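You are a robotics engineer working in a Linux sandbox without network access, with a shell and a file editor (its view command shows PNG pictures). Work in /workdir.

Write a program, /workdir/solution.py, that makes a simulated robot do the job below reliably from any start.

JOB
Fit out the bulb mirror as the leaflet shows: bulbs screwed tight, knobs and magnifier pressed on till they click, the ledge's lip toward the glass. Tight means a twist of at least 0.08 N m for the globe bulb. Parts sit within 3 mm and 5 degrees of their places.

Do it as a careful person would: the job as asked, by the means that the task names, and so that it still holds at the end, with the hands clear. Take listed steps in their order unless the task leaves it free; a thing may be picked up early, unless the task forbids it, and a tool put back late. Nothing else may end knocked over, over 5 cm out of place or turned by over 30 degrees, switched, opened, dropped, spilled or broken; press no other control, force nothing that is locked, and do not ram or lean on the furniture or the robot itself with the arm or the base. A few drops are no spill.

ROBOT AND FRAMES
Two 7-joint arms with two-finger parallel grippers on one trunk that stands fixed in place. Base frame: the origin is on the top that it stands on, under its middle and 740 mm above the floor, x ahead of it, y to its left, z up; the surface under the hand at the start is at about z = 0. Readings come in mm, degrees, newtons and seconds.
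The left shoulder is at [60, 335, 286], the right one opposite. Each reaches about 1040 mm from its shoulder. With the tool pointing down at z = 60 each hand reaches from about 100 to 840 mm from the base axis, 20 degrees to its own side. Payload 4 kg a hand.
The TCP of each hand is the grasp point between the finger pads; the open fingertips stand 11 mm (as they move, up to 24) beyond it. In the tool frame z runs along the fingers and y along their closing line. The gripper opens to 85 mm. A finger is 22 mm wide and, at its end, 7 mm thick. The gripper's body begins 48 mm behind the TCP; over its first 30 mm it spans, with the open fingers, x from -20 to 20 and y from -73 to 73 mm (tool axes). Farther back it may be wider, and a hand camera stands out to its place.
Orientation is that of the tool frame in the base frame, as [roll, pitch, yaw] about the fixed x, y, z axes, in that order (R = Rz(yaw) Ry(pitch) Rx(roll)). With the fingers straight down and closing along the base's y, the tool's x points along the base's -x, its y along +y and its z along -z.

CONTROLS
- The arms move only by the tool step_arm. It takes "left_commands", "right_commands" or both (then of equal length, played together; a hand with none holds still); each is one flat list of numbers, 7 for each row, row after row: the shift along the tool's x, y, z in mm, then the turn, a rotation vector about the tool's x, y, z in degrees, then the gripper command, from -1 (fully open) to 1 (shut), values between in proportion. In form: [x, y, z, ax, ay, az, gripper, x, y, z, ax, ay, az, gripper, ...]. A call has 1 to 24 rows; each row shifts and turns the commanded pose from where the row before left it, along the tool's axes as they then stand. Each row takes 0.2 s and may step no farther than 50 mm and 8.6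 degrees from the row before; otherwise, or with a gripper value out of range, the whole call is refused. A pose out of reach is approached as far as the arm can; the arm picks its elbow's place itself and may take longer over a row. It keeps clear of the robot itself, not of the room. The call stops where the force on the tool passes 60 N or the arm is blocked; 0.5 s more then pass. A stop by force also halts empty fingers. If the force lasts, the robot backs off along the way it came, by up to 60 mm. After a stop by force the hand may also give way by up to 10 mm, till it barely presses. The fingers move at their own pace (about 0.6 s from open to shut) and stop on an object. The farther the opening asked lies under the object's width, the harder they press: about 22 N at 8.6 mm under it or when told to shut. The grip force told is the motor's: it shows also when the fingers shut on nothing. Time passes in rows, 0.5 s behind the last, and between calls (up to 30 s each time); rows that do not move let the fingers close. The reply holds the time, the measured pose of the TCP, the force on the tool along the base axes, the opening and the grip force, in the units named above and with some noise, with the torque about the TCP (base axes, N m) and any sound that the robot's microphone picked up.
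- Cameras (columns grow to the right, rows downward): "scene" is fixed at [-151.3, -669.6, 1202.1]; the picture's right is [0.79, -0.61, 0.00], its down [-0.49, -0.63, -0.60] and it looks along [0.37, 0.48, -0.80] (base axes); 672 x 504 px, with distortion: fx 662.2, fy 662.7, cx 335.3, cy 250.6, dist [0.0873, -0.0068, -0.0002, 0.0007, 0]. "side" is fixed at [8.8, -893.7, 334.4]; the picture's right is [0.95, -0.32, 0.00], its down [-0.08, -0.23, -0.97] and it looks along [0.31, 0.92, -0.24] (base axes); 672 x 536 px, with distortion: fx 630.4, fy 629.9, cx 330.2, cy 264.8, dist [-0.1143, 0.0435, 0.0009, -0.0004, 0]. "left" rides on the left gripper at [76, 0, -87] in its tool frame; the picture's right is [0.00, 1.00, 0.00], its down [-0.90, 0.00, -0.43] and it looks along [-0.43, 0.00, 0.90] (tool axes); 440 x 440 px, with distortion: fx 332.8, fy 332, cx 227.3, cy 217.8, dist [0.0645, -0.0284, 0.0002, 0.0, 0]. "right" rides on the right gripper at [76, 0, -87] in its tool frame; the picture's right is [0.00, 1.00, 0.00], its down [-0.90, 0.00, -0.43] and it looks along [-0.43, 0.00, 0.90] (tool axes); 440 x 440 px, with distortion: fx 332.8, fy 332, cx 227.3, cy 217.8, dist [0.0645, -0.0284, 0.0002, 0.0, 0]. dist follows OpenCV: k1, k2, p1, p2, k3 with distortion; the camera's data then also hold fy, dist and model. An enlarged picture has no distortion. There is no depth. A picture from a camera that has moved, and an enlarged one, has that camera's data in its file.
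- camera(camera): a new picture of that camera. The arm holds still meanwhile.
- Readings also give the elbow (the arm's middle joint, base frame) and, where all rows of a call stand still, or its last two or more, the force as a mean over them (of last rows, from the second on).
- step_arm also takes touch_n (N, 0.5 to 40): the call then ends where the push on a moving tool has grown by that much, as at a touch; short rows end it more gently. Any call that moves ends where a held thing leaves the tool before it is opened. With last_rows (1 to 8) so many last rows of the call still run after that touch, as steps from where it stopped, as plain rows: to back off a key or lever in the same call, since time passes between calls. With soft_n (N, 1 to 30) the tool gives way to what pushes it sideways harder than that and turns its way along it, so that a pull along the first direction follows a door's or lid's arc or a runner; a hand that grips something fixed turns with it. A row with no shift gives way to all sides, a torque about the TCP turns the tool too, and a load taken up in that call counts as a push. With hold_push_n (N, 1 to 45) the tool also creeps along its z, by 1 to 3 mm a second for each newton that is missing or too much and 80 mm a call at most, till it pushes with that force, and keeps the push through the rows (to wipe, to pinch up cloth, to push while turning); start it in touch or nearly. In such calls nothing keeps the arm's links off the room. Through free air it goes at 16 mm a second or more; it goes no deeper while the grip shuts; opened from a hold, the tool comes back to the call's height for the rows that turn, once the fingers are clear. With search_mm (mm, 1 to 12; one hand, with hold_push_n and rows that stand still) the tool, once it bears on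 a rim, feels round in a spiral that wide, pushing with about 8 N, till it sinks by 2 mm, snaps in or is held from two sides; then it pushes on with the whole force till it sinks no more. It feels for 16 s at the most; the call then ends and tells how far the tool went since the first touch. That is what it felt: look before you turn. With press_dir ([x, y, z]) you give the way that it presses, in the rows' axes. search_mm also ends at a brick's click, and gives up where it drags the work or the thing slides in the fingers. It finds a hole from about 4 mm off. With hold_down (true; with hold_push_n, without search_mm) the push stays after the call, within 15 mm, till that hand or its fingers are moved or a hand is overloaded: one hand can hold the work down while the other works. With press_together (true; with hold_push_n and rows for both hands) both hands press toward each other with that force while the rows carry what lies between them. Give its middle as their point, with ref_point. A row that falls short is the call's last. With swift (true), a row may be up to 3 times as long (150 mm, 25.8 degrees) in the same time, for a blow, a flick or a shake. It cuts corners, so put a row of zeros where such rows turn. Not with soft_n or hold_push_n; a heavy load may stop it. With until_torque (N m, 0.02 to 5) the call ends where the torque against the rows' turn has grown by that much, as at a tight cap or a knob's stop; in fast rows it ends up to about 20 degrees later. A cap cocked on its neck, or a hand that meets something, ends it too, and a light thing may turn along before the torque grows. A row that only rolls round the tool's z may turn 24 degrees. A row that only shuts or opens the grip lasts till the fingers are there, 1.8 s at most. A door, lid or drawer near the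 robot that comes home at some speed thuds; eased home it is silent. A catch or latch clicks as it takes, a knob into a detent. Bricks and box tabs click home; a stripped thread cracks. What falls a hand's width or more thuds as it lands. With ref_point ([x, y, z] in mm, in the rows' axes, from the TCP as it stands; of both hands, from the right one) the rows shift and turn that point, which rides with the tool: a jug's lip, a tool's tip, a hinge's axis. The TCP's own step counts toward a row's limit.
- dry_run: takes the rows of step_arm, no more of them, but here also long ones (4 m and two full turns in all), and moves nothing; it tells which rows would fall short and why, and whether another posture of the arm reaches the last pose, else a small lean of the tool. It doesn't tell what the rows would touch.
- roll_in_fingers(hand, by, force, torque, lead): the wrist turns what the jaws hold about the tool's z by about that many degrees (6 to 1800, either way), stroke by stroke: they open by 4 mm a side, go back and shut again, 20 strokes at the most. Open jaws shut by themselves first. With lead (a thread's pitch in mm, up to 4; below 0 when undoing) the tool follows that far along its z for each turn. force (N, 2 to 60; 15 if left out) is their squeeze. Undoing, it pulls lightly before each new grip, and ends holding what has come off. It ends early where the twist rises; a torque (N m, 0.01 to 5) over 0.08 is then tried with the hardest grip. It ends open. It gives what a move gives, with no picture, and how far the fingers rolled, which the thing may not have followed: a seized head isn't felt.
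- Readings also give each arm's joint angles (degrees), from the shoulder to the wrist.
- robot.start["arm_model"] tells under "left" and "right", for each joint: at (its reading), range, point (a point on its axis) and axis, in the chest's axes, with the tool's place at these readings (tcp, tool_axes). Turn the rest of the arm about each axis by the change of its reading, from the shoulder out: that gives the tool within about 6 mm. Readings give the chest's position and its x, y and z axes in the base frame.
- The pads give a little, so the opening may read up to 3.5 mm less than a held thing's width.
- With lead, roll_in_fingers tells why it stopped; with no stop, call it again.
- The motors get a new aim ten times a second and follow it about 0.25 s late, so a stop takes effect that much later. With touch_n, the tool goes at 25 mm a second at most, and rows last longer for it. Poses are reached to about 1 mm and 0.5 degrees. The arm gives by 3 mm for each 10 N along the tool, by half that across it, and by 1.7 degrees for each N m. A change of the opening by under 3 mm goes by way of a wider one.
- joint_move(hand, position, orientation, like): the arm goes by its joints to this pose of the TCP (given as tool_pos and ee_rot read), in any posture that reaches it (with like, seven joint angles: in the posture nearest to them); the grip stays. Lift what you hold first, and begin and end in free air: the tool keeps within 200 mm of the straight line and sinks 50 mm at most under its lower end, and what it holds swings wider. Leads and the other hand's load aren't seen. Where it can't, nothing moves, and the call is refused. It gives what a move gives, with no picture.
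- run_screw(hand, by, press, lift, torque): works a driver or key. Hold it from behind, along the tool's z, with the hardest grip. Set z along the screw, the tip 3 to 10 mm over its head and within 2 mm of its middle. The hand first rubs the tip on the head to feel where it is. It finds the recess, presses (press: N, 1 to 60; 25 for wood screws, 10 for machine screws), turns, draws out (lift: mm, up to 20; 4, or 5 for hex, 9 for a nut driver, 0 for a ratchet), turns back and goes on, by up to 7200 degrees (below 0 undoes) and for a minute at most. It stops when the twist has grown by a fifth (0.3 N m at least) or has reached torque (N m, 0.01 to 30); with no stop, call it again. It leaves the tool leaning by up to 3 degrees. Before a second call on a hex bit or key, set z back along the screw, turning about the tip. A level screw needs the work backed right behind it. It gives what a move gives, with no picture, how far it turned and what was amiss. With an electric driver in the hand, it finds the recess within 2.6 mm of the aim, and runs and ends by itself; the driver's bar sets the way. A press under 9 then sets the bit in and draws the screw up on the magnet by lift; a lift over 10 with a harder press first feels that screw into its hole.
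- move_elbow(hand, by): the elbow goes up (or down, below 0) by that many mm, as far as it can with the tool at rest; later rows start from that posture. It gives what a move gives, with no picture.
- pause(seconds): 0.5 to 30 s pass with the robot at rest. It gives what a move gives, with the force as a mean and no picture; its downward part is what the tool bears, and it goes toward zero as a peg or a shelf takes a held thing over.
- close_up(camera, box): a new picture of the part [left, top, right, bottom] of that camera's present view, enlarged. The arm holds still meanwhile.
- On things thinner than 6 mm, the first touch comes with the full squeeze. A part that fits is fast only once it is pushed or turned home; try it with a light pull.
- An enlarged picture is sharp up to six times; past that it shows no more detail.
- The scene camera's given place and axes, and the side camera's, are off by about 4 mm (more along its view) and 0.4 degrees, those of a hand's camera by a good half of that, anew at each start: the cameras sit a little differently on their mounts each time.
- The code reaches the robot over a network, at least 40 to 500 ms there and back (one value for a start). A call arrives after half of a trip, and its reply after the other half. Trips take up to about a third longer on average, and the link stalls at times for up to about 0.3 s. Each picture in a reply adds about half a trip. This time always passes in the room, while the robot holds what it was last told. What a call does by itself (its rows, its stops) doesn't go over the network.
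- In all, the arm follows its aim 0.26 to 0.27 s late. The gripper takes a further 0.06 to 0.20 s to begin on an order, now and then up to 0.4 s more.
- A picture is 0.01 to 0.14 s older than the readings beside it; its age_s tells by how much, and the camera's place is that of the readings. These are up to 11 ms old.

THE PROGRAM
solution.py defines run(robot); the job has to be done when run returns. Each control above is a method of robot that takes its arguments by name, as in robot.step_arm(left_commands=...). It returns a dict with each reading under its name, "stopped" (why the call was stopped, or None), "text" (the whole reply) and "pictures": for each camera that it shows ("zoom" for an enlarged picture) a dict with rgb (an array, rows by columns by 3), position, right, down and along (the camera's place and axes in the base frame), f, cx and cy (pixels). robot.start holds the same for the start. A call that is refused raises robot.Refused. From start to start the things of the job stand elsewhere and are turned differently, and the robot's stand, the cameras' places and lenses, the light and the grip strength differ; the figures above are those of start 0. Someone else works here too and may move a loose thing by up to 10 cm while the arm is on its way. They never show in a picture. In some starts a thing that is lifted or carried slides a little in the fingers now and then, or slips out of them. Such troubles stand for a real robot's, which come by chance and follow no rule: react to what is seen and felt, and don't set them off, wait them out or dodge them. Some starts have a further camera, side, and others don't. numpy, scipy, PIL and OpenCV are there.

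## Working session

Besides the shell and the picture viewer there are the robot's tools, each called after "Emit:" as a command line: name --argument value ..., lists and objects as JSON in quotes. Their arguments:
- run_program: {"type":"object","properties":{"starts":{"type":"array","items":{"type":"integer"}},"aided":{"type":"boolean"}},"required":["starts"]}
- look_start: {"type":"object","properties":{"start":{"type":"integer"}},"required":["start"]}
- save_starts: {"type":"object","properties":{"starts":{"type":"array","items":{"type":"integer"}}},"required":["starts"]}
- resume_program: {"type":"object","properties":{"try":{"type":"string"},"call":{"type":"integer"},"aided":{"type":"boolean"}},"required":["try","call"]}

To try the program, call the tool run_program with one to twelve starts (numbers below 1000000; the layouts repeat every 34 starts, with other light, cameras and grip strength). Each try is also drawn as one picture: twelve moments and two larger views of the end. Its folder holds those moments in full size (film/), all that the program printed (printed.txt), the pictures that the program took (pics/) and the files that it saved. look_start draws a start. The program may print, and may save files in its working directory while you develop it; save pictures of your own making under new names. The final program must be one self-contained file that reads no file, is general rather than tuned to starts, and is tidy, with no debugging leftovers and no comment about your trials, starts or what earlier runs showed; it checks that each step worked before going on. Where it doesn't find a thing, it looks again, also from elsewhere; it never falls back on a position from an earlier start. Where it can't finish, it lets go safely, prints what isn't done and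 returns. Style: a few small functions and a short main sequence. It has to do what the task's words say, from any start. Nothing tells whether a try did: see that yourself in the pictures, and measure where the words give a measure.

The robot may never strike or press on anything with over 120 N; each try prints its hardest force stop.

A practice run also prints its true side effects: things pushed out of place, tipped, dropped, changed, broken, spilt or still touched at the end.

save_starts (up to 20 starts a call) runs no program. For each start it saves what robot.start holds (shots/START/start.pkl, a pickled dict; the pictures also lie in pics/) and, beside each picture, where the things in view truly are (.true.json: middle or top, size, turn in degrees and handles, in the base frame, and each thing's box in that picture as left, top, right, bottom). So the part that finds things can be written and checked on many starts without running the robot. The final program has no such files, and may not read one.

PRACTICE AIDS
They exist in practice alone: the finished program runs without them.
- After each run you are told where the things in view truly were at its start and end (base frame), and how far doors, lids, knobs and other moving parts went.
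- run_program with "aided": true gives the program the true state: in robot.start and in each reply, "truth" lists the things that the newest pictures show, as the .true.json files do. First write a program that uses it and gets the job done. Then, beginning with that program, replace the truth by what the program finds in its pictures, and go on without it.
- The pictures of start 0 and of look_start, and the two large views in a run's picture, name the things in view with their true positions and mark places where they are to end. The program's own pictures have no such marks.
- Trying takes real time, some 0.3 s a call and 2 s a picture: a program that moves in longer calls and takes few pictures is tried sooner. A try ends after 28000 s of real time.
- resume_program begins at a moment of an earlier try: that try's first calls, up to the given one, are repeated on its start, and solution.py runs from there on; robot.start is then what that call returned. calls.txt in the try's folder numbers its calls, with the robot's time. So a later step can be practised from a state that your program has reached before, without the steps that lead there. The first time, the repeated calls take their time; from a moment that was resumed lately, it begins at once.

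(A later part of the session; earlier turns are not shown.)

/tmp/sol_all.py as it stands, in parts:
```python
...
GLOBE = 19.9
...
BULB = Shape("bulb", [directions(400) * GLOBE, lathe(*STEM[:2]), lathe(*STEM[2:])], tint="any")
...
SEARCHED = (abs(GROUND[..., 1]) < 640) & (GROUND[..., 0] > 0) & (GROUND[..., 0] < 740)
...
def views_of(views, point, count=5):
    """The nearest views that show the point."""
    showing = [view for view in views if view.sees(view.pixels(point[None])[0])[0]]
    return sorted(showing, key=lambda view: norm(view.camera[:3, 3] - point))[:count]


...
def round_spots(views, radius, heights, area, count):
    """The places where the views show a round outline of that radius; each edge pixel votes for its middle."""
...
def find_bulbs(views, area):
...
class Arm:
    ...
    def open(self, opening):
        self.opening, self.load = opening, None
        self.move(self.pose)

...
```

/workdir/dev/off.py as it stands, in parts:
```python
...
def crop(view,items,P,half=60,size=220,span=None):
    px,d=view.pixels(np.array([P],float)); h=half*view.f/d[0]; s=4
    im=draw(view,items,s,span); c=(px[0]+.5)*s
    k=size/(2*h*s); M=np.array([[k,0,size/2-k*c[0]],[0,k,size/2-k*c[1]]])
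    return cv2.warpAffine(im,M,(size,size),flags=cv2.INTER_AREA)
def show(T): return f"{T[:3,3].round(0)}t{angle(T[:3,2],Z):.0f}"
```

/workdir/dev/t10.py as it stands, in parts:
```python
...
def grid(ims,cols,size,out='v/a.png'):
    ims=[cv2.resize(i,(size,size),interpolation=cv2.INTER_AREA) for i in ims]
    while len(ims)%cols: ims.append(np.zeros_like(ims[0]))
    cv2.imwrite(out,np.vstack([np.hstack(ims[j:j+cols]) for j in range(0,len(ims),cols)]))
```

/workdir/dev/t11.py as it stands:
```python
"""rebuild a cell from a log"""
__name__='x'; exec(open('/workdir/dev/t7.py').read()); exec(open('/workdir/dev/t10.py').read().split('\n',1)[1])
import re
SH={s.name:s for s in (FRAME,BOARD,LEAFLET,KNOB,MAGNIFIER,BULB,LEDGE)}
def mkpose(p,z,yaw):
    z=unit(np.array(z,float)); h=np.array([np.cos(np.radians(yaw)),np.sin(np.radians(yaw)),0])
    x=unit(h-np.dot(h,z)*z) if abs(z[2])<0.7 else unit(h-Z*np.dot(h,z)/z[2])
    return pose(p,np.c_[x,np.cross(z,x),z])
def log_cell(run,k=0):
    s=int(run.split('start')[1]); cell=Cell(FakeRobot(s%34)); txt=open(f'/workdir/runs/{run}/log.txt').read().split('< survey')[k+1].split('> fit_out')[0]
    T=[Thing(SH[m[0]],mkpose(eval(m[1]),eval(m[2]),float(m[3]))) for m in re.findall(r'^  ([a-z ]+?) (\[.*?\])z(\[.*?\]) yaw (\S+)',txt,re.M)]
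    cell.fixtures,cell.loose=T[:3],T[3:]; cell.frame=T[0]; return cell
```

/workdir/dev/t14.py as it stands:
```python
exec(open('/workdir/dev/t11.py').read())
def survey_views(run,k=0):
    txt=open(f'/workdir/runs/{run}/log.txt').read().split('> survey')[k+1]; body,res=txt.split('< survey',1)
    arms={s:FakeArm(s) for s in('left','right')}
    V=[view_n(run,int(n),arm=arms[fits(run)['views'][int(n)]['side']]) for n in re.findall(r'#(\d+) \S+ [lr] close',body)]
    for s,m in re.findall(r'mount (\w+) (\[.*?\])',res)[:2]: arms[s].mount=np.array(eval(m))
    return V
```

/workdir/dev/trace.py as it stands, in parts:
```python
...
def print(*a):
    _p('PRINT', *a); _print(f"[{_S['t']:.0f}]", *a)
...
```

View /workdir/v/a.png

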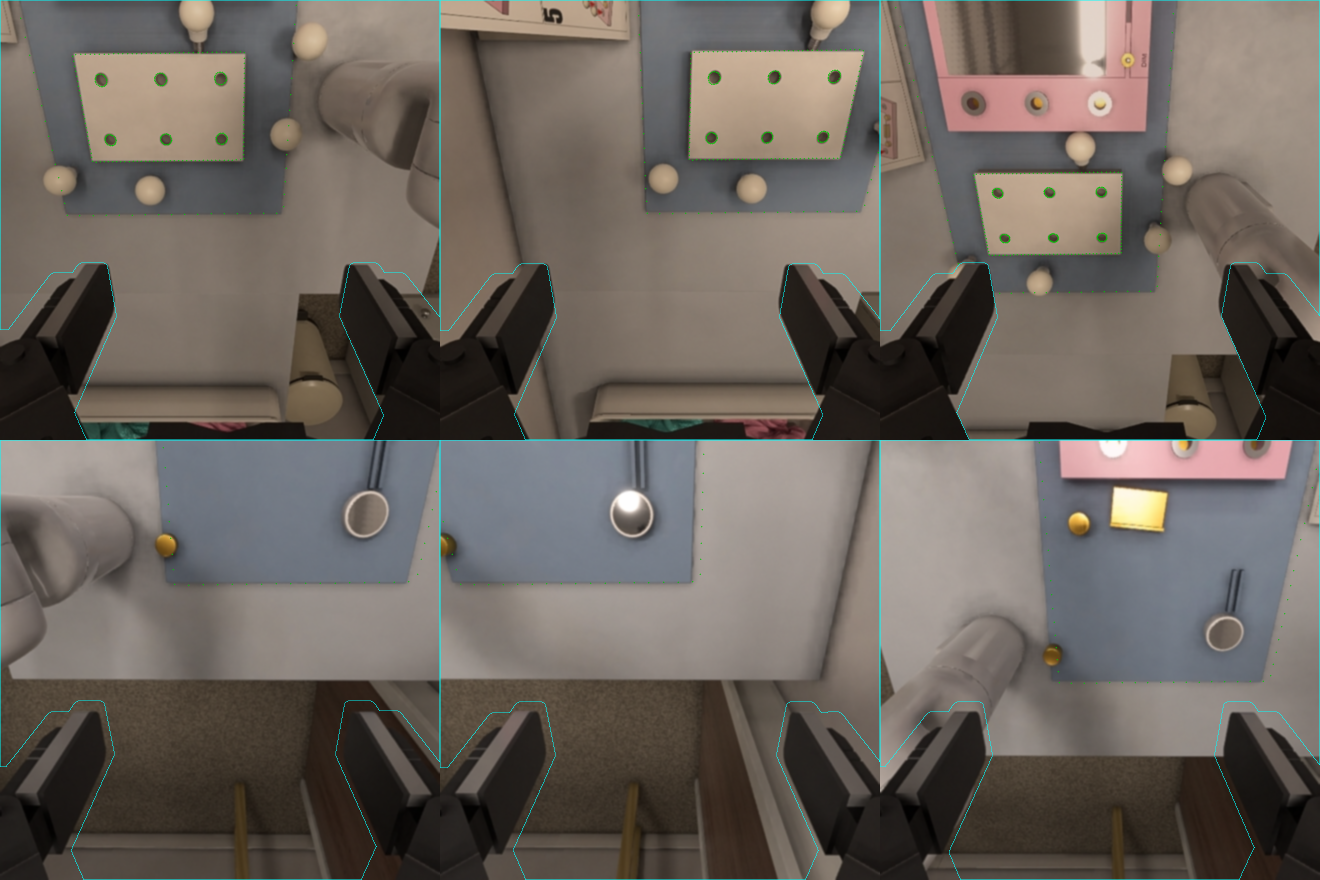

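```bash
cd /workdir; cat > /tmp/a.py <<'E'
exec(open('/workdir/dev/t14.py').read())
ims=[]
for run,P in (('016_start78',[84,452,20]),('016_start97',None)):
    V=survey_views(run); cell=log_cell(run)
    if P is None:
        print([show(t.pose) for t in cell.loose if t.shape is BULB]); 
        P=[225,192,22]
    P=np.array(P,float); W=views_of(V,P,9); print(run,[V.index(v) for v in W])
    spots=round_spots(V,GLOBE,np.arange(18,92,6),SEARCHED,18); print([show(s) for s in spots])
    print([(round(a,2),show(w)) for a,w in find_bulbs(V,SEARCHED)])
    ims+=[crop(v,[],P,80,220) for v in W[:6]]+[np.zeros((220,220,3),np.uint8)]*(6-len(W[:6]))
grid(ims,6,220)
E
python3 /tmp/a.py
```

```text
016_start78 [0, 3, 16, 12, 4]
['[464. 308.  60.]t0', '[416. 488.  60.]t0', '[ 224. -260.   30.]t0', '[228. 420.  60.]t0', '[180. 256.  54.]t0', '[496. 516.  54.]t0', '[448. 228.  54.]t0', '[288. 228.  54.]t0', '[ 84. 440.  18.]t0', '[ 252. -264.   84.]t0', '[368. 228.  54.]t0', '[448. -20.  54.]t0', '[288. -20.  54.]t0', '[512. 528.  30.]t0', '[368. -20.  30.]t0', '[432. 504.  24.]t0', '[ 516. -208.   18.]t0', '[ 224. -244.   84.]t0']
[(np.float32(0.83), '[465. 309.  56.]t24'), (np.float32(0.87), '[417. 488.  57.]t1'), (np.float32(0.47), '[ 224. -260.   29.]t163'), (np.float32(0.77), '[227. 420.  58.]t1'), (np.float32(0.71), '[179. 257.  52.]t2'), (np.float32(0.71), '[494. 513.  56.]t0'), (np.float32(0.34), '[447. 230.  53.]t141'), (np.float32(0.63), '[ 87. 438.  20.]t62'), (np.float32(0.26), '[366. 234.  49.]t154'), (np.float32(0.34), '[447. -20.  54.]t151'), (np.float32(0.33), '[288. -20.  54.]t155'), (np.float32(0.23), '[368. -21.  30.]t158'), (np.float32(0.42), '[ 518. -211.   11.]t163')]
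['[309. 344.  57.]t1', '[501. 191.  57.]t2', '[213. 184.  26.]t70', '[178. 171.  52.]t11', '[584. 306.  20.]t78']
016_start97 [3, 12, 17, 4, 2, 5]
['[500. 192.  60.]t0', '[308. 344.  60.]t0', '[584. 308.  18.]t0', '[ 512. -408.   18.]t0', '[212. 184.  24.]t0', '[176. 172.  48.]t0', '[ 500. -388.   90.]t0', '[140. 236.  24.]t0', '[168. -96.  54.]t0', '[220.  56.  54.]t0', '[192. -20.  48.]t0', '[ 404. -176.   54.]t0', '[456. -28.  54.]t0', '[ 432. -104.   30.]t0', '[ 500. -368.   84.]t0', '[528. 212.  18.]t0', '[ 468. -388.   90.]t0', '[504. 212.  18.]t0']
[(np.float32(0.88), '[501. 191.  57.]t2'), (np.float32(0.9), '[309. 344.  57.]t1'), (np.float32(0.6), '[584. 307.  20.]t78'), (np.float32(0.53), '[ 507. -409.   17.]t158'), (np.float32(0.69), '[213. 183.  26.]t70'), (np.float32(0.62), '[177. 171.  52.]t11'), (np.float32(0.32), '[ 500. -387.   88.]t12'), (np.float32(0.52), '[139. 236.  21.]t63'), (np.float32(0.26), '[166. -95.  51.]t148'), (np.float32(0.29), '[219.  60.  50.]t165'), (np.float32(0.27), '[458. -27.  53.]t156'), (np.float32(0.21), '[ 432. -103.   30.]t154'), (np.float32(0.32), '[ 502. -370.   76.]t46')]
```

View /workdir/v/a.png

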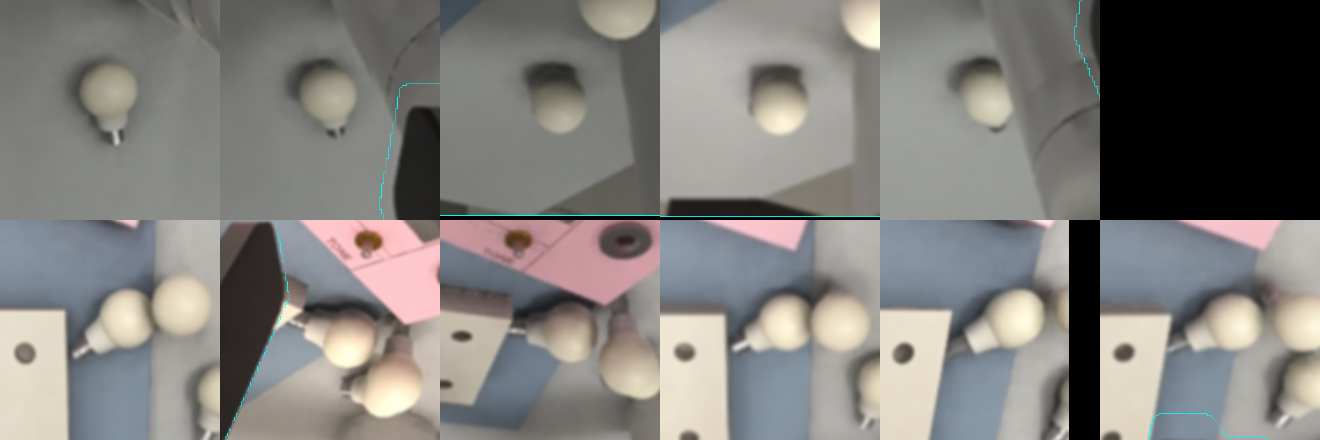

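```bash
cd /workdir && wc -l src/* && cat build.sh tools/ed.py
```

```text
   78 src/10_geometry.py
   83 src/20_shapes.py
   53 src/25_hand.py
  161 src/30_vision.py
  196 src/35_finding.py
  163 src/40_arms.py
  161 src/50_planning.py
  171 src/60_work.py
  229 src/70_skills.py
 1295 total
#!/bin/bash
# ./build.sh            -> final solution.py ;  ./build.sh dev/trace.py [dev/x.py] -> with dev additions
cd /workdir; cat src/*.py "$@" > solution.py; python3 -c "import ast;ast.parse(open('solution.py').read())" && wc -l solution.py
def sub(f,a,b,n=1):
    f='/workdir/'+f; s=open(f).read(); assert s.count(a)>=1,(f,a); assert n==0 or s.count(a)==n,(f,a,s.count(a)); open(f,'w').write(s.replace(a,b))
def func(f,name,new,indent=''):
    """replace the def `name` by new text"""
    import re
    f='/workdir/'+f; s=open(f).read()
    m=re.search(r'^'+indent+r'def '+name+r'\(.*?(?=^\n*^(?:'+indent+r'\S|\S)|\Z)(?<=\n)',s,re.S|re.M) if False else None
    L=s.split('\n'); i=[k for k,l in enumerate(L) if l.startswith(indent+'def '+name+'(')]; assert len(i)==1,(name,i); i=i[0]; j=i+1
    while j<len(L) and (L[j]=='' or L[j].startswith(indent+' ')): j+=1
    while L[j-1]=='': j-=1
    if not new.strip():
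        while j<len(L) and L[j]=='': j+=1
    L[i:j]=new.strip('\n').split('\n') if new.strip() else []
    open(f,'w').write('\n'.join(L))
```

```bash
cd /workdir && cat src/00* src/10_geometry.py src/20_shapes.py src/25_hand.py 2>/dev/null
```

```text
"""Fits out the bulb mirror in the leaflet's order: ledge, knobs, magnifier, left bulbs, right bulbs.

Lengths are in mm and angles in degrees. A pose is a 4 x 4 matrix, in the base frame unless said otherwise.
"""
from collections import namedtuple
from contextlib import suppress
from functools import lru_cache
from itertools import islice, product

import cv2
import numpy as np
from scipy import ndimage
from scipy.spatial import ConvexHull
from scipy.spatial.transform import Rotation

X, Y, Z = np.eye(3)


class Trouble(Exception):
    """A step did not work out."""


# ---------------------------------------------------------------- poses

def pose(position=(0, 0, 0), axes=np.eye(3)):
    matrix = np.eye(4)
    matrix[:3, :3], matrix[:3, 3] = axes, position
    return matrix


def shift(x=0, y=0, z=0):
    return pose((x, y, z))


def turn(x=0, y=0, z=0):
    return pose(axes=cv2.Rodrigues(np.radians([x, y, z]))[0])


def nudge(six):
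    """The pose for a shift and a rotation vector."""
    return pose(six[:3], turn(*six[3:])[:3, :3])


def difference(start, end):
    """The shift and the rotation vector, in the axes of start, that lead to end."""
    step = inv(start) @ end
    return np.r_[step[:3, 3], Rotation.from_matrix(step[:3, :3]).as_rotvec(degrees=True)]


def inv(matrix):
    return np.linalg.inv(matrix)


def apply(matrix, points):
    return np.asarray(points) @ matrix[:3, :3].T + matrix[:3, 3]


def raised(matrix, height):
    return shift(z=height) @ matrix


def norm(vectors):
    return np.linalg.norm(vectors, axis=-1)


def unit(vectors):
    return vectors / np.maximum(norm(vectors), 1e-9)[..., None]


def angle(a, b):
    return np.degrees(np.arccos(np.clip(np.dot(unit(a), unit(b)), -1, 1)))


def tipped(start, end):
    """The shortest turn that takes one direction to another."""
    aside = np.cross(start, [0.1, 0.7, 0.3]) * 1e-9
    axis = np.cross(start, end) + aside
    return turn(*axis / norm(axis) * angle(start, end))


# ---------------------------------------------------------------- shapes

def box(xs, ys, zs):
    return np.array(list(product(xs, ys, zs)), float)


def lathe(*profile, at=(0, 0), sides=36):
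    """The corners of a body of revolution about z, from pairs of radius and height."""
    around = np.linspace(0, 2 * np.pi, sides, endpoint=False)
    return np.array([(at[0] + r * np.cos(a), at[1] + r * np.sin(a), z) for r, z in profile for a in around])


def directions(count):
    """Unit vectors spread evenly over the sphere."""
    z = np.linspace(-1, 1, 2 * count + 1)[1::2]
    around = np.arange(count) * np.pi * (3 - 5 ** 0.5)
    return np.c_[np.sqrt(1 - z * z) * np.cos(around), np.sqrt(1 - z * z) * np.sin(around), z]


class Shape:
    """A body of convex pieces. A camera knows it by its flat marks and, if it has a tint, by its outline."""

    def __init__(self, name, pieces, marks=(), tint=None, hidden_under=-np.inf):
        self.name, self.pieces, self.marks, self.tint, self.hidden_under = name, pieces, marks, tint, hidden_under

    def sunk(self, level):
        """The same shape, with what lies under that level of its own out of sight."""
        return Shape(self.name, self.pieces, self.marks, self.tint, level)


class Thing:
    def __init__(self, shape, where):
        self.shape, self.pose = shape, where

    @property
    def centre(self):
        return self.pose[:3, 3]

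    def pieces(self):
        return [apply(self.pose, piece) for piece in self.shape.pieces]


# The frame's origin lies on its top face, with y toward the top of the mirror.
FACE = 39.7  # the height of that face: the thickness of the frame and the work board
SLOT = (0, -109)
KNOB_PINS = [(-75, -109), (75, -109)]
MAGNIFIER_PIN = (55, 65)
SOCKETS = [(x, y) for x in (-125, 125) for y in (5, -75, 85)]
FRAME = Shape("frame",
              [box((-160, 160), (-135, 125), (-34, 0))]
              + [lathe((8, 0), (3, 12), at=pin, sides=8) for pin in KNOB_PINS + [MAGNIFIER_PIN]]
              + [lathe((15, 0), (15, 4), at=socket, sides=8) for socket in SOCKETS],
              [lathe((15, 4), at=socket) for socket in SOCKETS]
              + [lathe((8, 2), at=pin) for pin in KNOB_PINS + [MAGNIFIER_PIN]]
              + [box((-35.5, 35.5), (-112.1, -105.9), [0]), box((-91.7, 91.7), (-82.8, 110.7), [0.7])])

# The work board carries the bulb holder and a low rack.
BOARD = Shape("work board",
              [box((-170, 170), (-450, 450), (-6, 0)), box((-106, 106), (222, 358), (0, 21)),
               box((91, 109), (-330, -270), (0, 10))],
              [box((-170, 170), (-450, 450), [0]), box((-106, 106), (222, 358), [21])]
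              + [lathe((7.5, 21), at=hole) for hole in product((-76, 0, 76), (252, 328))])

# The leaflet leans back from its foot, with the wall behind it.
SHEET = np.vstack([box([0], (-210, 210), [2]), box([150], (-210, 210), [262])])
LEAFLET = Shape("leaflet", [np.vstack([SHEET, box([190], (-210, 210), (0, 265))]),
                            box((185, 400), (-800, 800), (0, 900))], [SHEET])

TRUNK = Shape("trunk", [lathe((47, 0), (47, 45)), lathe((35, 45), (35, 85)), box((-105, 75), (-25, 25), (85, 105)),
                        np.vstack([lathe((17, 105)), lathe((17, 900), at=(-160, 0))])]
              + [lathe((53, 0), (53, 700), at=(60, y)) for y in (-330, 330)])

KNOB = Shape("knob", [lathe((13.3, -10), (14, -9), (14, 8.5), (12.5, 10))], tint="gold")
MAGNIFIER = Shape("magnifier", [lathe((26, -9), (27, -8), (27, 7.5), (26, 9))], [lathe((24, 9))], tint="any")

# The bulb's origin is the middle of its globe; the ledge's is that of its plate, with y toward the lip's side.
GLOBE = 19.9
STEM = [(12.7, -15.5), (10.7, -31.5), (6.8, -31.6), (6.8, -48.5), (3.5, -51.5)]
BULB = Shape("bulb", [directions(400) * GLOBE, lathe(*STEM[:2]), lathe(*STEM[2:])], tint="any")
LEDGE = Shape("ledge", [np.vstack([box(*(np.outer([34.1, 1.6, 22.1] + 0.9 * axis, (-1, 1)))) for axis in (X, Y, Z)]),
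                        box((-35, 35), (1, 11.5), (19, 23))], tint="gold")


def fingertip(width):
    """How far the fingertips stand beyond the TCP at that opening."""
    return 10.9 + 55 * (np.sqrt(1 - (width / 114.3 - 0.089) ** 2) - 0.756)


def finger_pieces(width):
    """The pieces of both fingers in the tool's axes, each with eight corners."""
    tip, inner = fingertip(width), width / 2
    pad = box((-11, 11), (inner, inner + 7.5), (tip - 38, tip))
    back = box((-11, 11), (inner + 7, inner + 14), (tip - 45, tip - 6))
    link = box((-18, 18), (inner + 2, inner + 33), (0, tip - 38))
    link[::2] = box((-20, 20), (5, 64 + width / 8), [-58 - width / 5])
    return [piece * [1, side, 1] for piece in (pad, back, link) for side in (-1, 1)]


# The gripper's body, the camera with its mount, and the wrist.
BODY = [box((-22, 22), (-40, 40), (-100, -48)), box((-40, 40), (-66, 66), (-100, -70)),
        box((-58, 103), (-18, 18), (-137, -80)), box((-48, 83), (-50, 50), (-171, -134)),
        box((-48, 48), (-48, 48), (-360, -171))]


@lru_cache(None)
def skin(*widths):
    """Points all over the hand, with the fingers at these openings and a little room around the body."""
    body = [piece + 4 * np.sign(piece - piece.mean(axis=0)) for piece in BODY]
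    points = []
    for piece in [piece for width in widths for piece in finger_pieces(width)] + body:
        corners = piece.reshape(2, 2, 2, 3)
        counts = [norm(np.diff(corners, axis=k)).max() // 13 + 2 for k in range(3)]
        grid = ndimage.zoom(corners, [count / 2 for count in counts] + [1], order=1, mode="nearest")
        points.append(grid[~ndimage.binary_erosion(np.ones(grid.shape[:3]))])
    return np.vstack(points)


def opening_for(width):
    return min(width + 16, 85)


# A grip is the tool's pose in the part's axes, with the part's width between the pads.
Grip = namedtuple("Grip", "pose width")


def grips(width, depth, centre=(0, 0, 0), azimuths=range(0, 360, 10), tilts=range(-180, 180, 10)):
    """Grips that close across the part's z axis, with the fingertips that far past the centre."""
    return [Grip(shift(*centre) @ turn(z=azimuth) @ turn(y=tilt) @ turn(x=180) @ shift(z=depth - fingertip(width)), width)
            for azimuth, tilt in product(azimuths, tilts)]


GRIPS = {KNOB: grips(28, 5), MAGNIFIER: grips(54, 5), BULB: grips(40, 14),
         LEDGE: grips(14, 10, (0, 4.5, 13), (0, 180), (0, -15, 15)) + grips(70, 3, (0, 0, 13), (90, 270))
         + [Grip(turn(y=90) @ grip.pose, 46) for grip in grips(46, 3, azimuths=(90, 270))]}
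```

```bash
cd /workdir && cat src/30_vision.py src/35_finding.py
```

```text
# ---------------------------------------------------------------- seeing

def tints_of(rgb):
    """The picture as it is, and channels in which gold and pink reach about 100."""
    r, g, b = np.moveaxis(rgb, -1, 0)
    return {"any": rgb, "gold": 125 * (np.minimum(r, g) - b) / (g + 20), "pink": 750 * ((r + b) / 2 - g) / (g + 20)}


def camera_of(picture):
    return pose(picture["position"], np.c_[picture["right"], picture["down"], picture["along"]])


class View:
    """A picture of a hand's camera, with the parts masked that the own fingers hide."""

    def __init__(self, picture, arm):
        self.arm, self.tool = arm, arm.pose
        self.f, self.middle = picture["f"], np.array([picture["cx"], picture["cy"]])
        self.given = camera_of(picture)
        self.tints = tints_of(cv2.GaussianBlur(picture["rgb"].astype(np.float32), (0, 0), 0.8))
        self.free = np.ones(picture["rgb"].shape[:2], np.float32)
        self.hide(apply(self.tool, piece) for piece in finger_pieces(arm.width))

    @property
    def camera(self):
        return self.given @ nudge(self.arm.mount)

    def pixels(self, points, matrix=None):
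        """Where points show in the picture, and their depth; matrix takes them to the camera's axes."""
        local = apply(inv(self.camera) if matrix is None else matrix, points)
        depth = np.maximum(local[..., 2], 1)
        return self.middle + self.f * local[..., :2] / depth[..., None], depth

    def rays(self, pixels):
        return unit(np.c_[(pixels - self.middle) / self.f, np.ones(len(pixels))]) @ self.camera[:3, :3].T

    def hide(self, pieces):
        for piece in pieces:
            hull = cv2.convexHull(np.clip(self.pixels(piece)[0], -9000, 9000).astype(np.int32))
            cv2.fillConvexPoly(self.free, hull, 0)
            cv2.polylines(self.free, [hull], True, 0, 5)

    def sees(self, pixels):
        return sample(self.free, pixels, 0)[..., 0] > 0.99

    def grain(self):
        """For each pixel the direction across its edge, as a complex number of twice the angle and size up to 1."""
        slopes = [cv2.Sobel(self.tints["any"], -1, 1 - k, k) / 4 for k in (0, 1)]
        doubled = ((slopes[0] + 1j * slopes[1]) ** 2).sum(axis=2)
        return self.free * doubled / (abs(doubled) + 150)


def sample(image, pixels, outside=np.nan):
    flat = pixels.reshape(-1, 2).astype(np.float32)
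    rows = np.resize(flat, (len(flat) // 1000 + 1, 1000, 2))
    values = cv2.remap(image, rows, None, cv2.INTER_LINEAR, borderValue=[outside] * 4).reshape(rows.size // 2, -1)
    return values[:len(flat)].reshape(*pixels.shape[:-1], values.shape[1])


def outline(view, pieces, matrix, solid):
    """Points along the visible outline of convex pieces, with their pixels and outward normals there."""
    hulls = []
    for piece in pieces:
        pixels, depth = view.pixels(piece, matrix)
        if depth.min() > 20:
            order = cv2.convexHull(pixels.astype(np.float32), returnPoints=False)[:, 0]
            order = np.r_[order, order[0]]
            hulls.append((piece[order], pixels[order[:-1]], unit(np.diff(pixels[order], axis=0)[:, ::-1] * [1, -1])))
    found = [np.zeros((0, 7))]
    for ring, _, normals in hulls:
        run = np.r_[0, np.cumsum(norm(np.diff(ring, axis=0)))]
        steps = np.arange(1, run[-1], max(2, run[-1] / 120))
        points = np.c_[tuple(np.interp(steps, run, column) for column in ring.T)]
        pixels, depth = view.pixels(points, matrix)
        normals = normals[np.searchsorted(run, steps, "right") - 1]
        beside = pixels + normals * (view.f / depth)[:, None]
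        keep = view.sees(pixels)
        for other, vertices, outward in hulls:
            if solid and other is not ring:
                keep &= (beside @ outward.T - (vertices * outward).sum(axis=1)).max(axis=1) > 0
        found.append(np.c_[points, pixels, normals][keep])
    return np.vstack(found)


def edges(view, shape, matrix, span):
    """For the shape's lines: points, the edge nearby (pixel, normal), how clear it is (0 to 1), and how far off."""
    eye = inv(matrix)[:3, 3]
    marks = [mark for mark in shape.marks if (eye[2] - mark[0, 2]) * (mark[0, 2] + 0.1) > 0]
    lines = np.vstack([outline(view, shape.pieces if shape.tint else [], matrix, True),
                       outline(view, marks, matrix, False)])
    points, pixels, normals = np.split(lines[lines[:, 2] > shape.hidden_under], [3, 5], axis=1)
    scale = view.f / view.pixels(points, matrix)[1]
    offsets = np.maximum(span * scale, 2.5)[:, None] * np.linspace(-1, 1, 21)
    probes = pixels[:, None] + offsets[..., None] * normals[:, None]
    image, step = view.tints[shape.tint or "any"], (normals * np.maximum(offsets[:, 11:12], 1))[:, None]
    across, along = (np.nan_to_num(sample(image, probes - way) - sample(image, probes + way))
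                     for way in (step, step[..., ::-1] * [1, -1]))
    rise = across[..., 0] if shape.tint == "gold" else norm(across)
    rise = np.maximum(rise - norm(along), 0) * view.sees(probes)
    peaks = (rise[:, 1:-1] >= rise[:, :-2]) & (rise[:, 1:-1] > rise[:, 2:])
    merit = peaks * np.sqrt(rise[:, 1:-1]) * (1 - 0.6 * np.linspace(-0.9, 0.9, 19) ** 2)
    rows, best = np.arange(len(points)), merit.argmax(axis=1) + 1
    before, top, after = (rise[rows, best + k] for k in (-1, 0, 1))
    between = np.clip((after - before) / (2 * (2 * top - before - after) + 1e-6), -0.5, 0.5)
    off = offsets[rows, best] + between * offsets[:, 11]
    clear = peaks[rows, best - 1] * top ** 2 / (top ** 2 + 64)
    return points, pixels + off[:, None] * normals, normals, clear, abs(off) / np.maximum(scale, 1)


def adjust(views, shape, place, sigma, spans):
    """Fits the numbers, each expected within sigma of 0, that place(numbers, view) turns into a pose in a camera."""
    def gaps(numbers):
        found = [np.zeros(0)]
        for view, (points, targets, normals, _, _) in zip(views, seen):
            pixels, depth = view.pixels(points, place(numbers, view))
            found.append(((pixels - targets) * normals).sum(axis=1) * depth / view.f / (span / 4))
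        return np.concatenate(found)

    numbers, prior = np.zeros(len(sigma)), np.diag(1 / np.square(sigma))
    for span in spans:
        seen = [edges(view, shape, place(numbers, view), span) for view in views]
        trust = np.concatenate([[]] + [clear / np.sqrt(len(clear) + 1) for *_, clear, _ in seen])
        gap = gaps(numbers)
        slopes = np.array([(gaps(numbers + 0.01 * row) - gap) / 0.01 for row in np.eye(len(sigma))])
        step = np.zeros(len(sigma))
        for width in (9, 4, 2, 1, 1):
            weighted = slopes * trust / (1 + (gap + step @ slopes) ** 2 / width)
            step = -np.linalg.solve(weighted @ slopes.T + prior, weighted @ gap + prior @ numbers)
        numbers = numbers + step
    return numbers


def agreement(views, shape, where):
    """The share of the shape's visible lines that lie on edges in the pictures."""
    seen = [edges(view, shape, inv(view.camera) @ where, 2) for view in views]
    return sum(clear[off < 1].sum() for *_, clear, off in seen) / (sum(len(off) for *_, off in seen) + 15)


def fit(views, shape, guess, sigma=(8, 8, 8, 15, 15, 15), spans=(7, 5, 3.5, 2.5, 1.5, 1), axes=np.eye(3)):
    """The pose near the guess that fits the pictures best, and its agreement; sigma is meant along the axes."""
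    pivot = pose(guess[:3, 3], axes)
    before, after = {view: inv(view.camera) @ pivot for view in views}, inv(pivot) @ guess
    six = adjust(views, shape, lambda six, view: before[view] @ nudge(six) @ after, sigma, spans)
    where = pivot @ nudge(six) @ after
    return where, agreement(views, shape, where)


def calibrate(views, frame):
    """Finds how the cameras really sit on the hands, from views of the frame from several sides."""
    arms = list(dict.fromkeys(view.arm for view in views))
    level = shift(*frame.centre[:2], FACE) @ turn(z=np.degrees(np.arctan2(frame.pose[1, 0], frame.pose[0, 0])))

    def place(numbers, view):
        return inv(view.given @ nudge(numbers[6 + 6 * arms.index(view.arm):][:6])) @ level @ nudge(numbers[:6])

    sigma = [9, 9, 0.1, 0.1, 0.1, 9] + [3, 3, 4, 0.4, 0.4, 0.4] * len(arms)
    numbers = adjust(views, FRAME, place, sigma, (9, 7, 5, 3, 2, 1.2, 1, 0.8)).reshape(-1, 6)
    for arm, mount in zip(arms, numbers[1:]):
        arm.mount = mount


# ---------------------------------------------------------------- finding things

CELL = 2.0
CORNER = np.array([-200.0, -760.0])
GROUND = CORNER + CELL * np.moveaxis(np.indices((520, 760)), 0, -1)
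SEARCHED = (abs(GROUND[..., 1]) < 640) & (GROUND[..., 0] > 0) & (GROUND[..., 0] < 740)


def cells(points):
    """The ground cells under the points."""
    index = np.rint((points[..., :2] - CORNER) / CELL).astype(int)
    return tuple(np.clip(index[..., k], 0, GROUND.shape[k] - 1) for k in (0, 1))


def views_of(views, point, count=5):
    """The nearest views that show the point."""
    showing = [view for view in views if view.sees(view.pixels(point[None])[0])[0]]
    return sorted(showing, key=lambda view: norm(view.camera[:3, 3] - point))[:count]


def distinct(rated, apart):
    """Of rated poses, the best ones first, without those that lie near a better one."""
    kept = []
    for _, where in sorted(rated, key=lambda pair: -pair[0]):
        if all(norm(where[:2, 3] - other[:2, 3]) > apart for other in kept):
            kept.append(where)
    return kept


def mosaic(views, tint, z, area):
    """For each ground cell of the area, the share of the views that show the tint there at that height."""
    points, tinted, seen = np.insert(GROUND[area], 2, z, axis=1), 0, 0
    for view in views:
        pixels = view.pixels(points)[0]
        sees = view.sees(pixels)
        tinted, seen = tinted + sees * (sample(view.tints[tint], pixels)[:, 0] > 50), seen + sees
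    share = np.zeros(area.shape, np.float32)
    share[area] = tinted / np.maximum(seen, 2)
    return share


def rectangles(views, tint, size, z, area, count):
    """The poses at that height at which a rectangle of that size best covers a tinted patch."""
    share, inner = mosaic(views, tint, z, area), (np.array(size)[::-1] / CELL).astype(int) | 1
    left, top, columns, rows = cv2.boundingRect((share > 0.3).astype(np.uint8))
    side, found = int(np.hypot(columns, rows)) + 30, []
    for yaw in np.arange(0, 180, np.degrees(16 / norm(size))):
        matrix = cv2.getRotationMatrix2D((0, 0), -yaw, 1)
        matrix[:, 2] = side / 2 - matrix[:, :2] @ [left + columns / 2, top + rows / 2]
        turned = cv2.warpAffine(share, matrix, (side, side))
        inside, around = (cv2.boxFilter(turned, -1, inner + rim, normalize=False, borderType=0) for rim in (0, 8))
        merit = (2 * inside - around) / inner.prod()
        for _ in range(count):
            _, best, _, at = cv2.minMaxLoc(merit)
            cv2.circle(merit, at, int(inner.min()), 0, -1)
            column, row = cv2.invertAffineTransform(matrix) @ np.r_[at, 1]
            found.append((best, shift(*CORNER + CELL * np.array([row, column]), z) @ turn(z=yaw)))
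    return distinct([(merit, where) for merit, where in found if merit > 0.15], min(size) / 2)[:count]


def round_spots(views, radius, heights, area, count):
    """The places where the views show a round outline of that radius; each edge pixel votes for its middle."""
    coarse, area = GROUND[::2, ::2], area[::2, ::2]
    votes, seen = np.zeros((2, len(heights), *area.shape))
    for view in views:
        grain = view.grain()
        thin = (cv2.Canny(view.tints["any"].astype(np.uint8), 10, 20) > 0) & (abs(grain) > 0.1)
        pixels, across = np.argwhere(thin)[:, ::-1], np.sqrt(grain[thin])
        rays, eye = view.rays(pixels), view.camera[:3, 3]
        normals = radius * unit(np.cross(rays, view.rays(pixels + np.c_[-across.imag, across.real])))
        for k, z in enumerate(heights):
            for start in (eye + normals, eye - normals):
                length = (z - start[:, 2]) / np.minimum(rays[:, 2], -0.1)
                rows, columns = cells(start + length[:, None] * rays + CELL / 2)
                np.add.at(votes[k], (rows // 2, columns // 2), abs(across) * length / view.f)
            seen[k][area] += view.sees(view.pixels(np.insert(coarse[area], 2, z, axis=1))[0])
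    merit = ndimage.gaussian_filter(votes, (0, 0.7, 0.7)) - ndimage.gaussian_filter(votes, (0, 2, 2))
    merit *= (seen > 1) / (seen + 1)
    peaks = np.argwhere((merit == ndimage.maximum_filter(merit, 5)) & (merit > merit.max() / 8))
    return distinct([(merit[k, i, j], shift(*coarse[i, j], heights[k])) for k, i, j in peaks], radius / 2)[:count]


def lineness(view, points, tangents, blur):
    """How well edges of the view run through the points along the tangents, from -1 to 1."""
    grain = view.grain()
    pixels, depth = view.pixels(points)
    grain = cv2.GaussianBlur(np.dstack([grain.real, grain.imag]), (0, 0), blur * view.f / depth.mean())
    along = unit(view.pixels(points + tangents)[0] - pixels) @ [1, 1j]
    return -((sample(grain, pixels, 0) @ [1, 1j]) * along.conj() ** 2).real


def best_fit(views, shape, guesses, **options):
    """Of several guesses at one thing: the best agreement that fitting reaches, and that pose."""
    fits = [fit(views_of(views, guess[:3, 3]), shape, guess, **options)[::-1] for guess in guesses]
    return max(fits, key=lambda pair: pair[0], default=(0, None))


def find_large(views, shape, guesses, play):
    """Finds a large flat thing, whose height and slope are known to within its play."""
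    sigma = (15, 15, play, play / 4, play / 4, 4)
    agreeing, where = best_fit(views, shape, guesses, sigma=sigma, spans=(14, 10, 7, 5, 3, 2, 1.5))
    if agreeing < 0.3:
        raise Trouble(f"the {shape.name} is not to be seen")
    return Thing(shape, where)


def find_frame(views):
    spots = rectangles(views, "pink", (320, 260), FACE, SEARCHED, 1)
    return find_large(views, FRAME, [spot @ turn(z=yaw) @ shift(y=5) for spot in spots for yaw in (0, 180)], 2)


def find_facing(views, shape, xs, z):
    """Finds the board or the leaflet, which face the robot, by their straight edges."""
    places = box(np.arange(*xs, 6), np.arange(-300, 300, 6), [z])
    sides = np.array([mark[ends] for mark in shape.marks if len(mark) == 4
                      for ends in ([0, 1], [0, 2], [1, 3], [2, 3])])
    points, tangents = np.linspace(sides[:, 0], sides[:, 1], 8, axis=1), unit(np.diff(sides, axis=1))
    merit = sum(lineness(view, places[:, None, None] + points, tangents, 4) for view in views)
    merit = np.sqrt(np.maximum(merit.mean(axis=2), 0)).sum(axis=1)
    guesses = distinct([(merit[k], shift(*places[k])) for k in np.argsort(-merit)[:60]], 15)
    return find_large(views, shape, guesses[:4], 0.02)


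def stem_axis(views, centre):
    """The axis of a bulb with its globe there, for which both flanks of the stem lie on edges."""
    axes = directions(2000)
    axes = axes[centre[2] - 48 * axes[:, 2] > -3]
    heights = np.arange(-18, -49, -3)
    radii = np.interp(-heights, [-z for _, z in STEM], [r for r, _ in STEM])[:, None]
    merit = 0
    for view in views:
        ray = unit(centre - view.camera[:3, 3])
        middle, aside = heights[:, None] * axes[:, None], radii * unit(np.cross(axes, ray))[:, None]
        flanks = lineness(view, centre + middle + np.array([aside, -aside]), axes[:, None], 1.2)
        shown = norm(np.cross(middle + aside, ray)) > GLOBE + 2
        merit = merit + (shown * (flanks.min(axis=0) + 0.2 * flanks.max(axis=0) - 0.15)).sum(axis=1)
    return axes[merit.argmax()]


def find_bulbs(views, area):
    globe, rated = Shape("globe", BULB.pieces[:1], tint="any"), []
    for spot in round_spots(views, GLOBE, np.arange(18, 92, 6), area, 18 if area is SEARCHED else 4):
        agreeing, where = best_fit(views, globe, [spot], sigma=(5, 5, 8, 0.1, 0.1, 0.1))
        if agreeing > 0.3:
            axes = [stem_axis(views_of(views, where[:3, 3], 9), where[:3, 3])] + [Z] * int(where[2, 3] > 47)
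            guesses = [shift(*where[:3, 3]) @ tipped(Z, axis) for axis in axes]
            rated.append(best_fit(views, BULB, guesses, sigma=(1, 1, 1, 3, 3, 3), spans=(2.5, 1.5, 1)))
    return rated


def hole_in(views, face):
    """How clearly the views show a dark hole in the middle of a face; below 0 if they show that there is none."""
    evidence = 0
    for view in views:
        facing = unit(view.camera[:3, 3] - face[:3, 3]) @ face[:3, 2]
        pixels = view.pixels(apply(face, lathe((1.5, 0), (8, 0), sides=8)))[0]
        if facing > 0.25 and view.sees(pixels).all():
            middle, around = sample(view.tints["any"], pixels).sum(axis=1).reshape(2, 8) + 1
            evidence += facing * (0.65 - min(middle.min() / around.min(), 1))
    return evidence


def hole_down(views, shape, rated):
    """Turns the rated poses of a knob or magnifier so that the face with the hole is the underside."""
    top = shift(z=shape.pieces[0][:, 2].max())
    return [(agreeing, min((where, where @ turn(x=180)), key=lambda way: hole_in(views, way @ top)))
            for agreeing, where in rated]


def find_magnifiers(views, area):
    spots = round_spots(views, 25.5, np.arange(12, 66, 6), area, 6 if area is SEARCHED else 2)
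    guesses = [shift(z=z) @ turn(x=flip) for z, flip in ((-6, 0), (-1, 0), (4, 0), (-3, 180))]
    return hole_down(views, MAGNIFIER, [best_fit(views, MAGNIFIER, [spot @ guess for guess in guesses],
                                                 sigma=(4, 4, 4, 6, 6, 6)) for spot in spots])


def find_gold(views, area, shape, rests):
    """Finds gold parts; each way to rest is told by the size from above, the middle's height and the attitudes."""
    return [best_fit(views, shape, [spot @ turn(z=yaw) @ attitude for attitude in attitudes for yaw in (0, 180)],
                     sigma=(5, 5, 5, 8, 8, 8))
            for (size, height, attitudes), floor in product(rests, (5, 40))
            for spot in rectangles(views, "gold", size, floor + height, area, 4 if area is SEARCHED else 2)]


def find_knobs(views, area):
    return hole_down(views, KNOB, find_gold(views, area, KNOB, [((26, 26), 10, [turn()]), ((26, 20), 14, [turn(x=90)])]))


def find_ledges(views, area):
    return find_gold(views, area, LEDGE, [((70, 46), 4, [turn(x=90), turn(x=-102)]),
                                          ((70, 14), 23, [turn(), turn(x=180)])])


FINDERS = {LEDGE: find_ledges, KNOB: find_knobs, MAGNIFIER: find_magnifiers, BULB: find_bulbs}
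```

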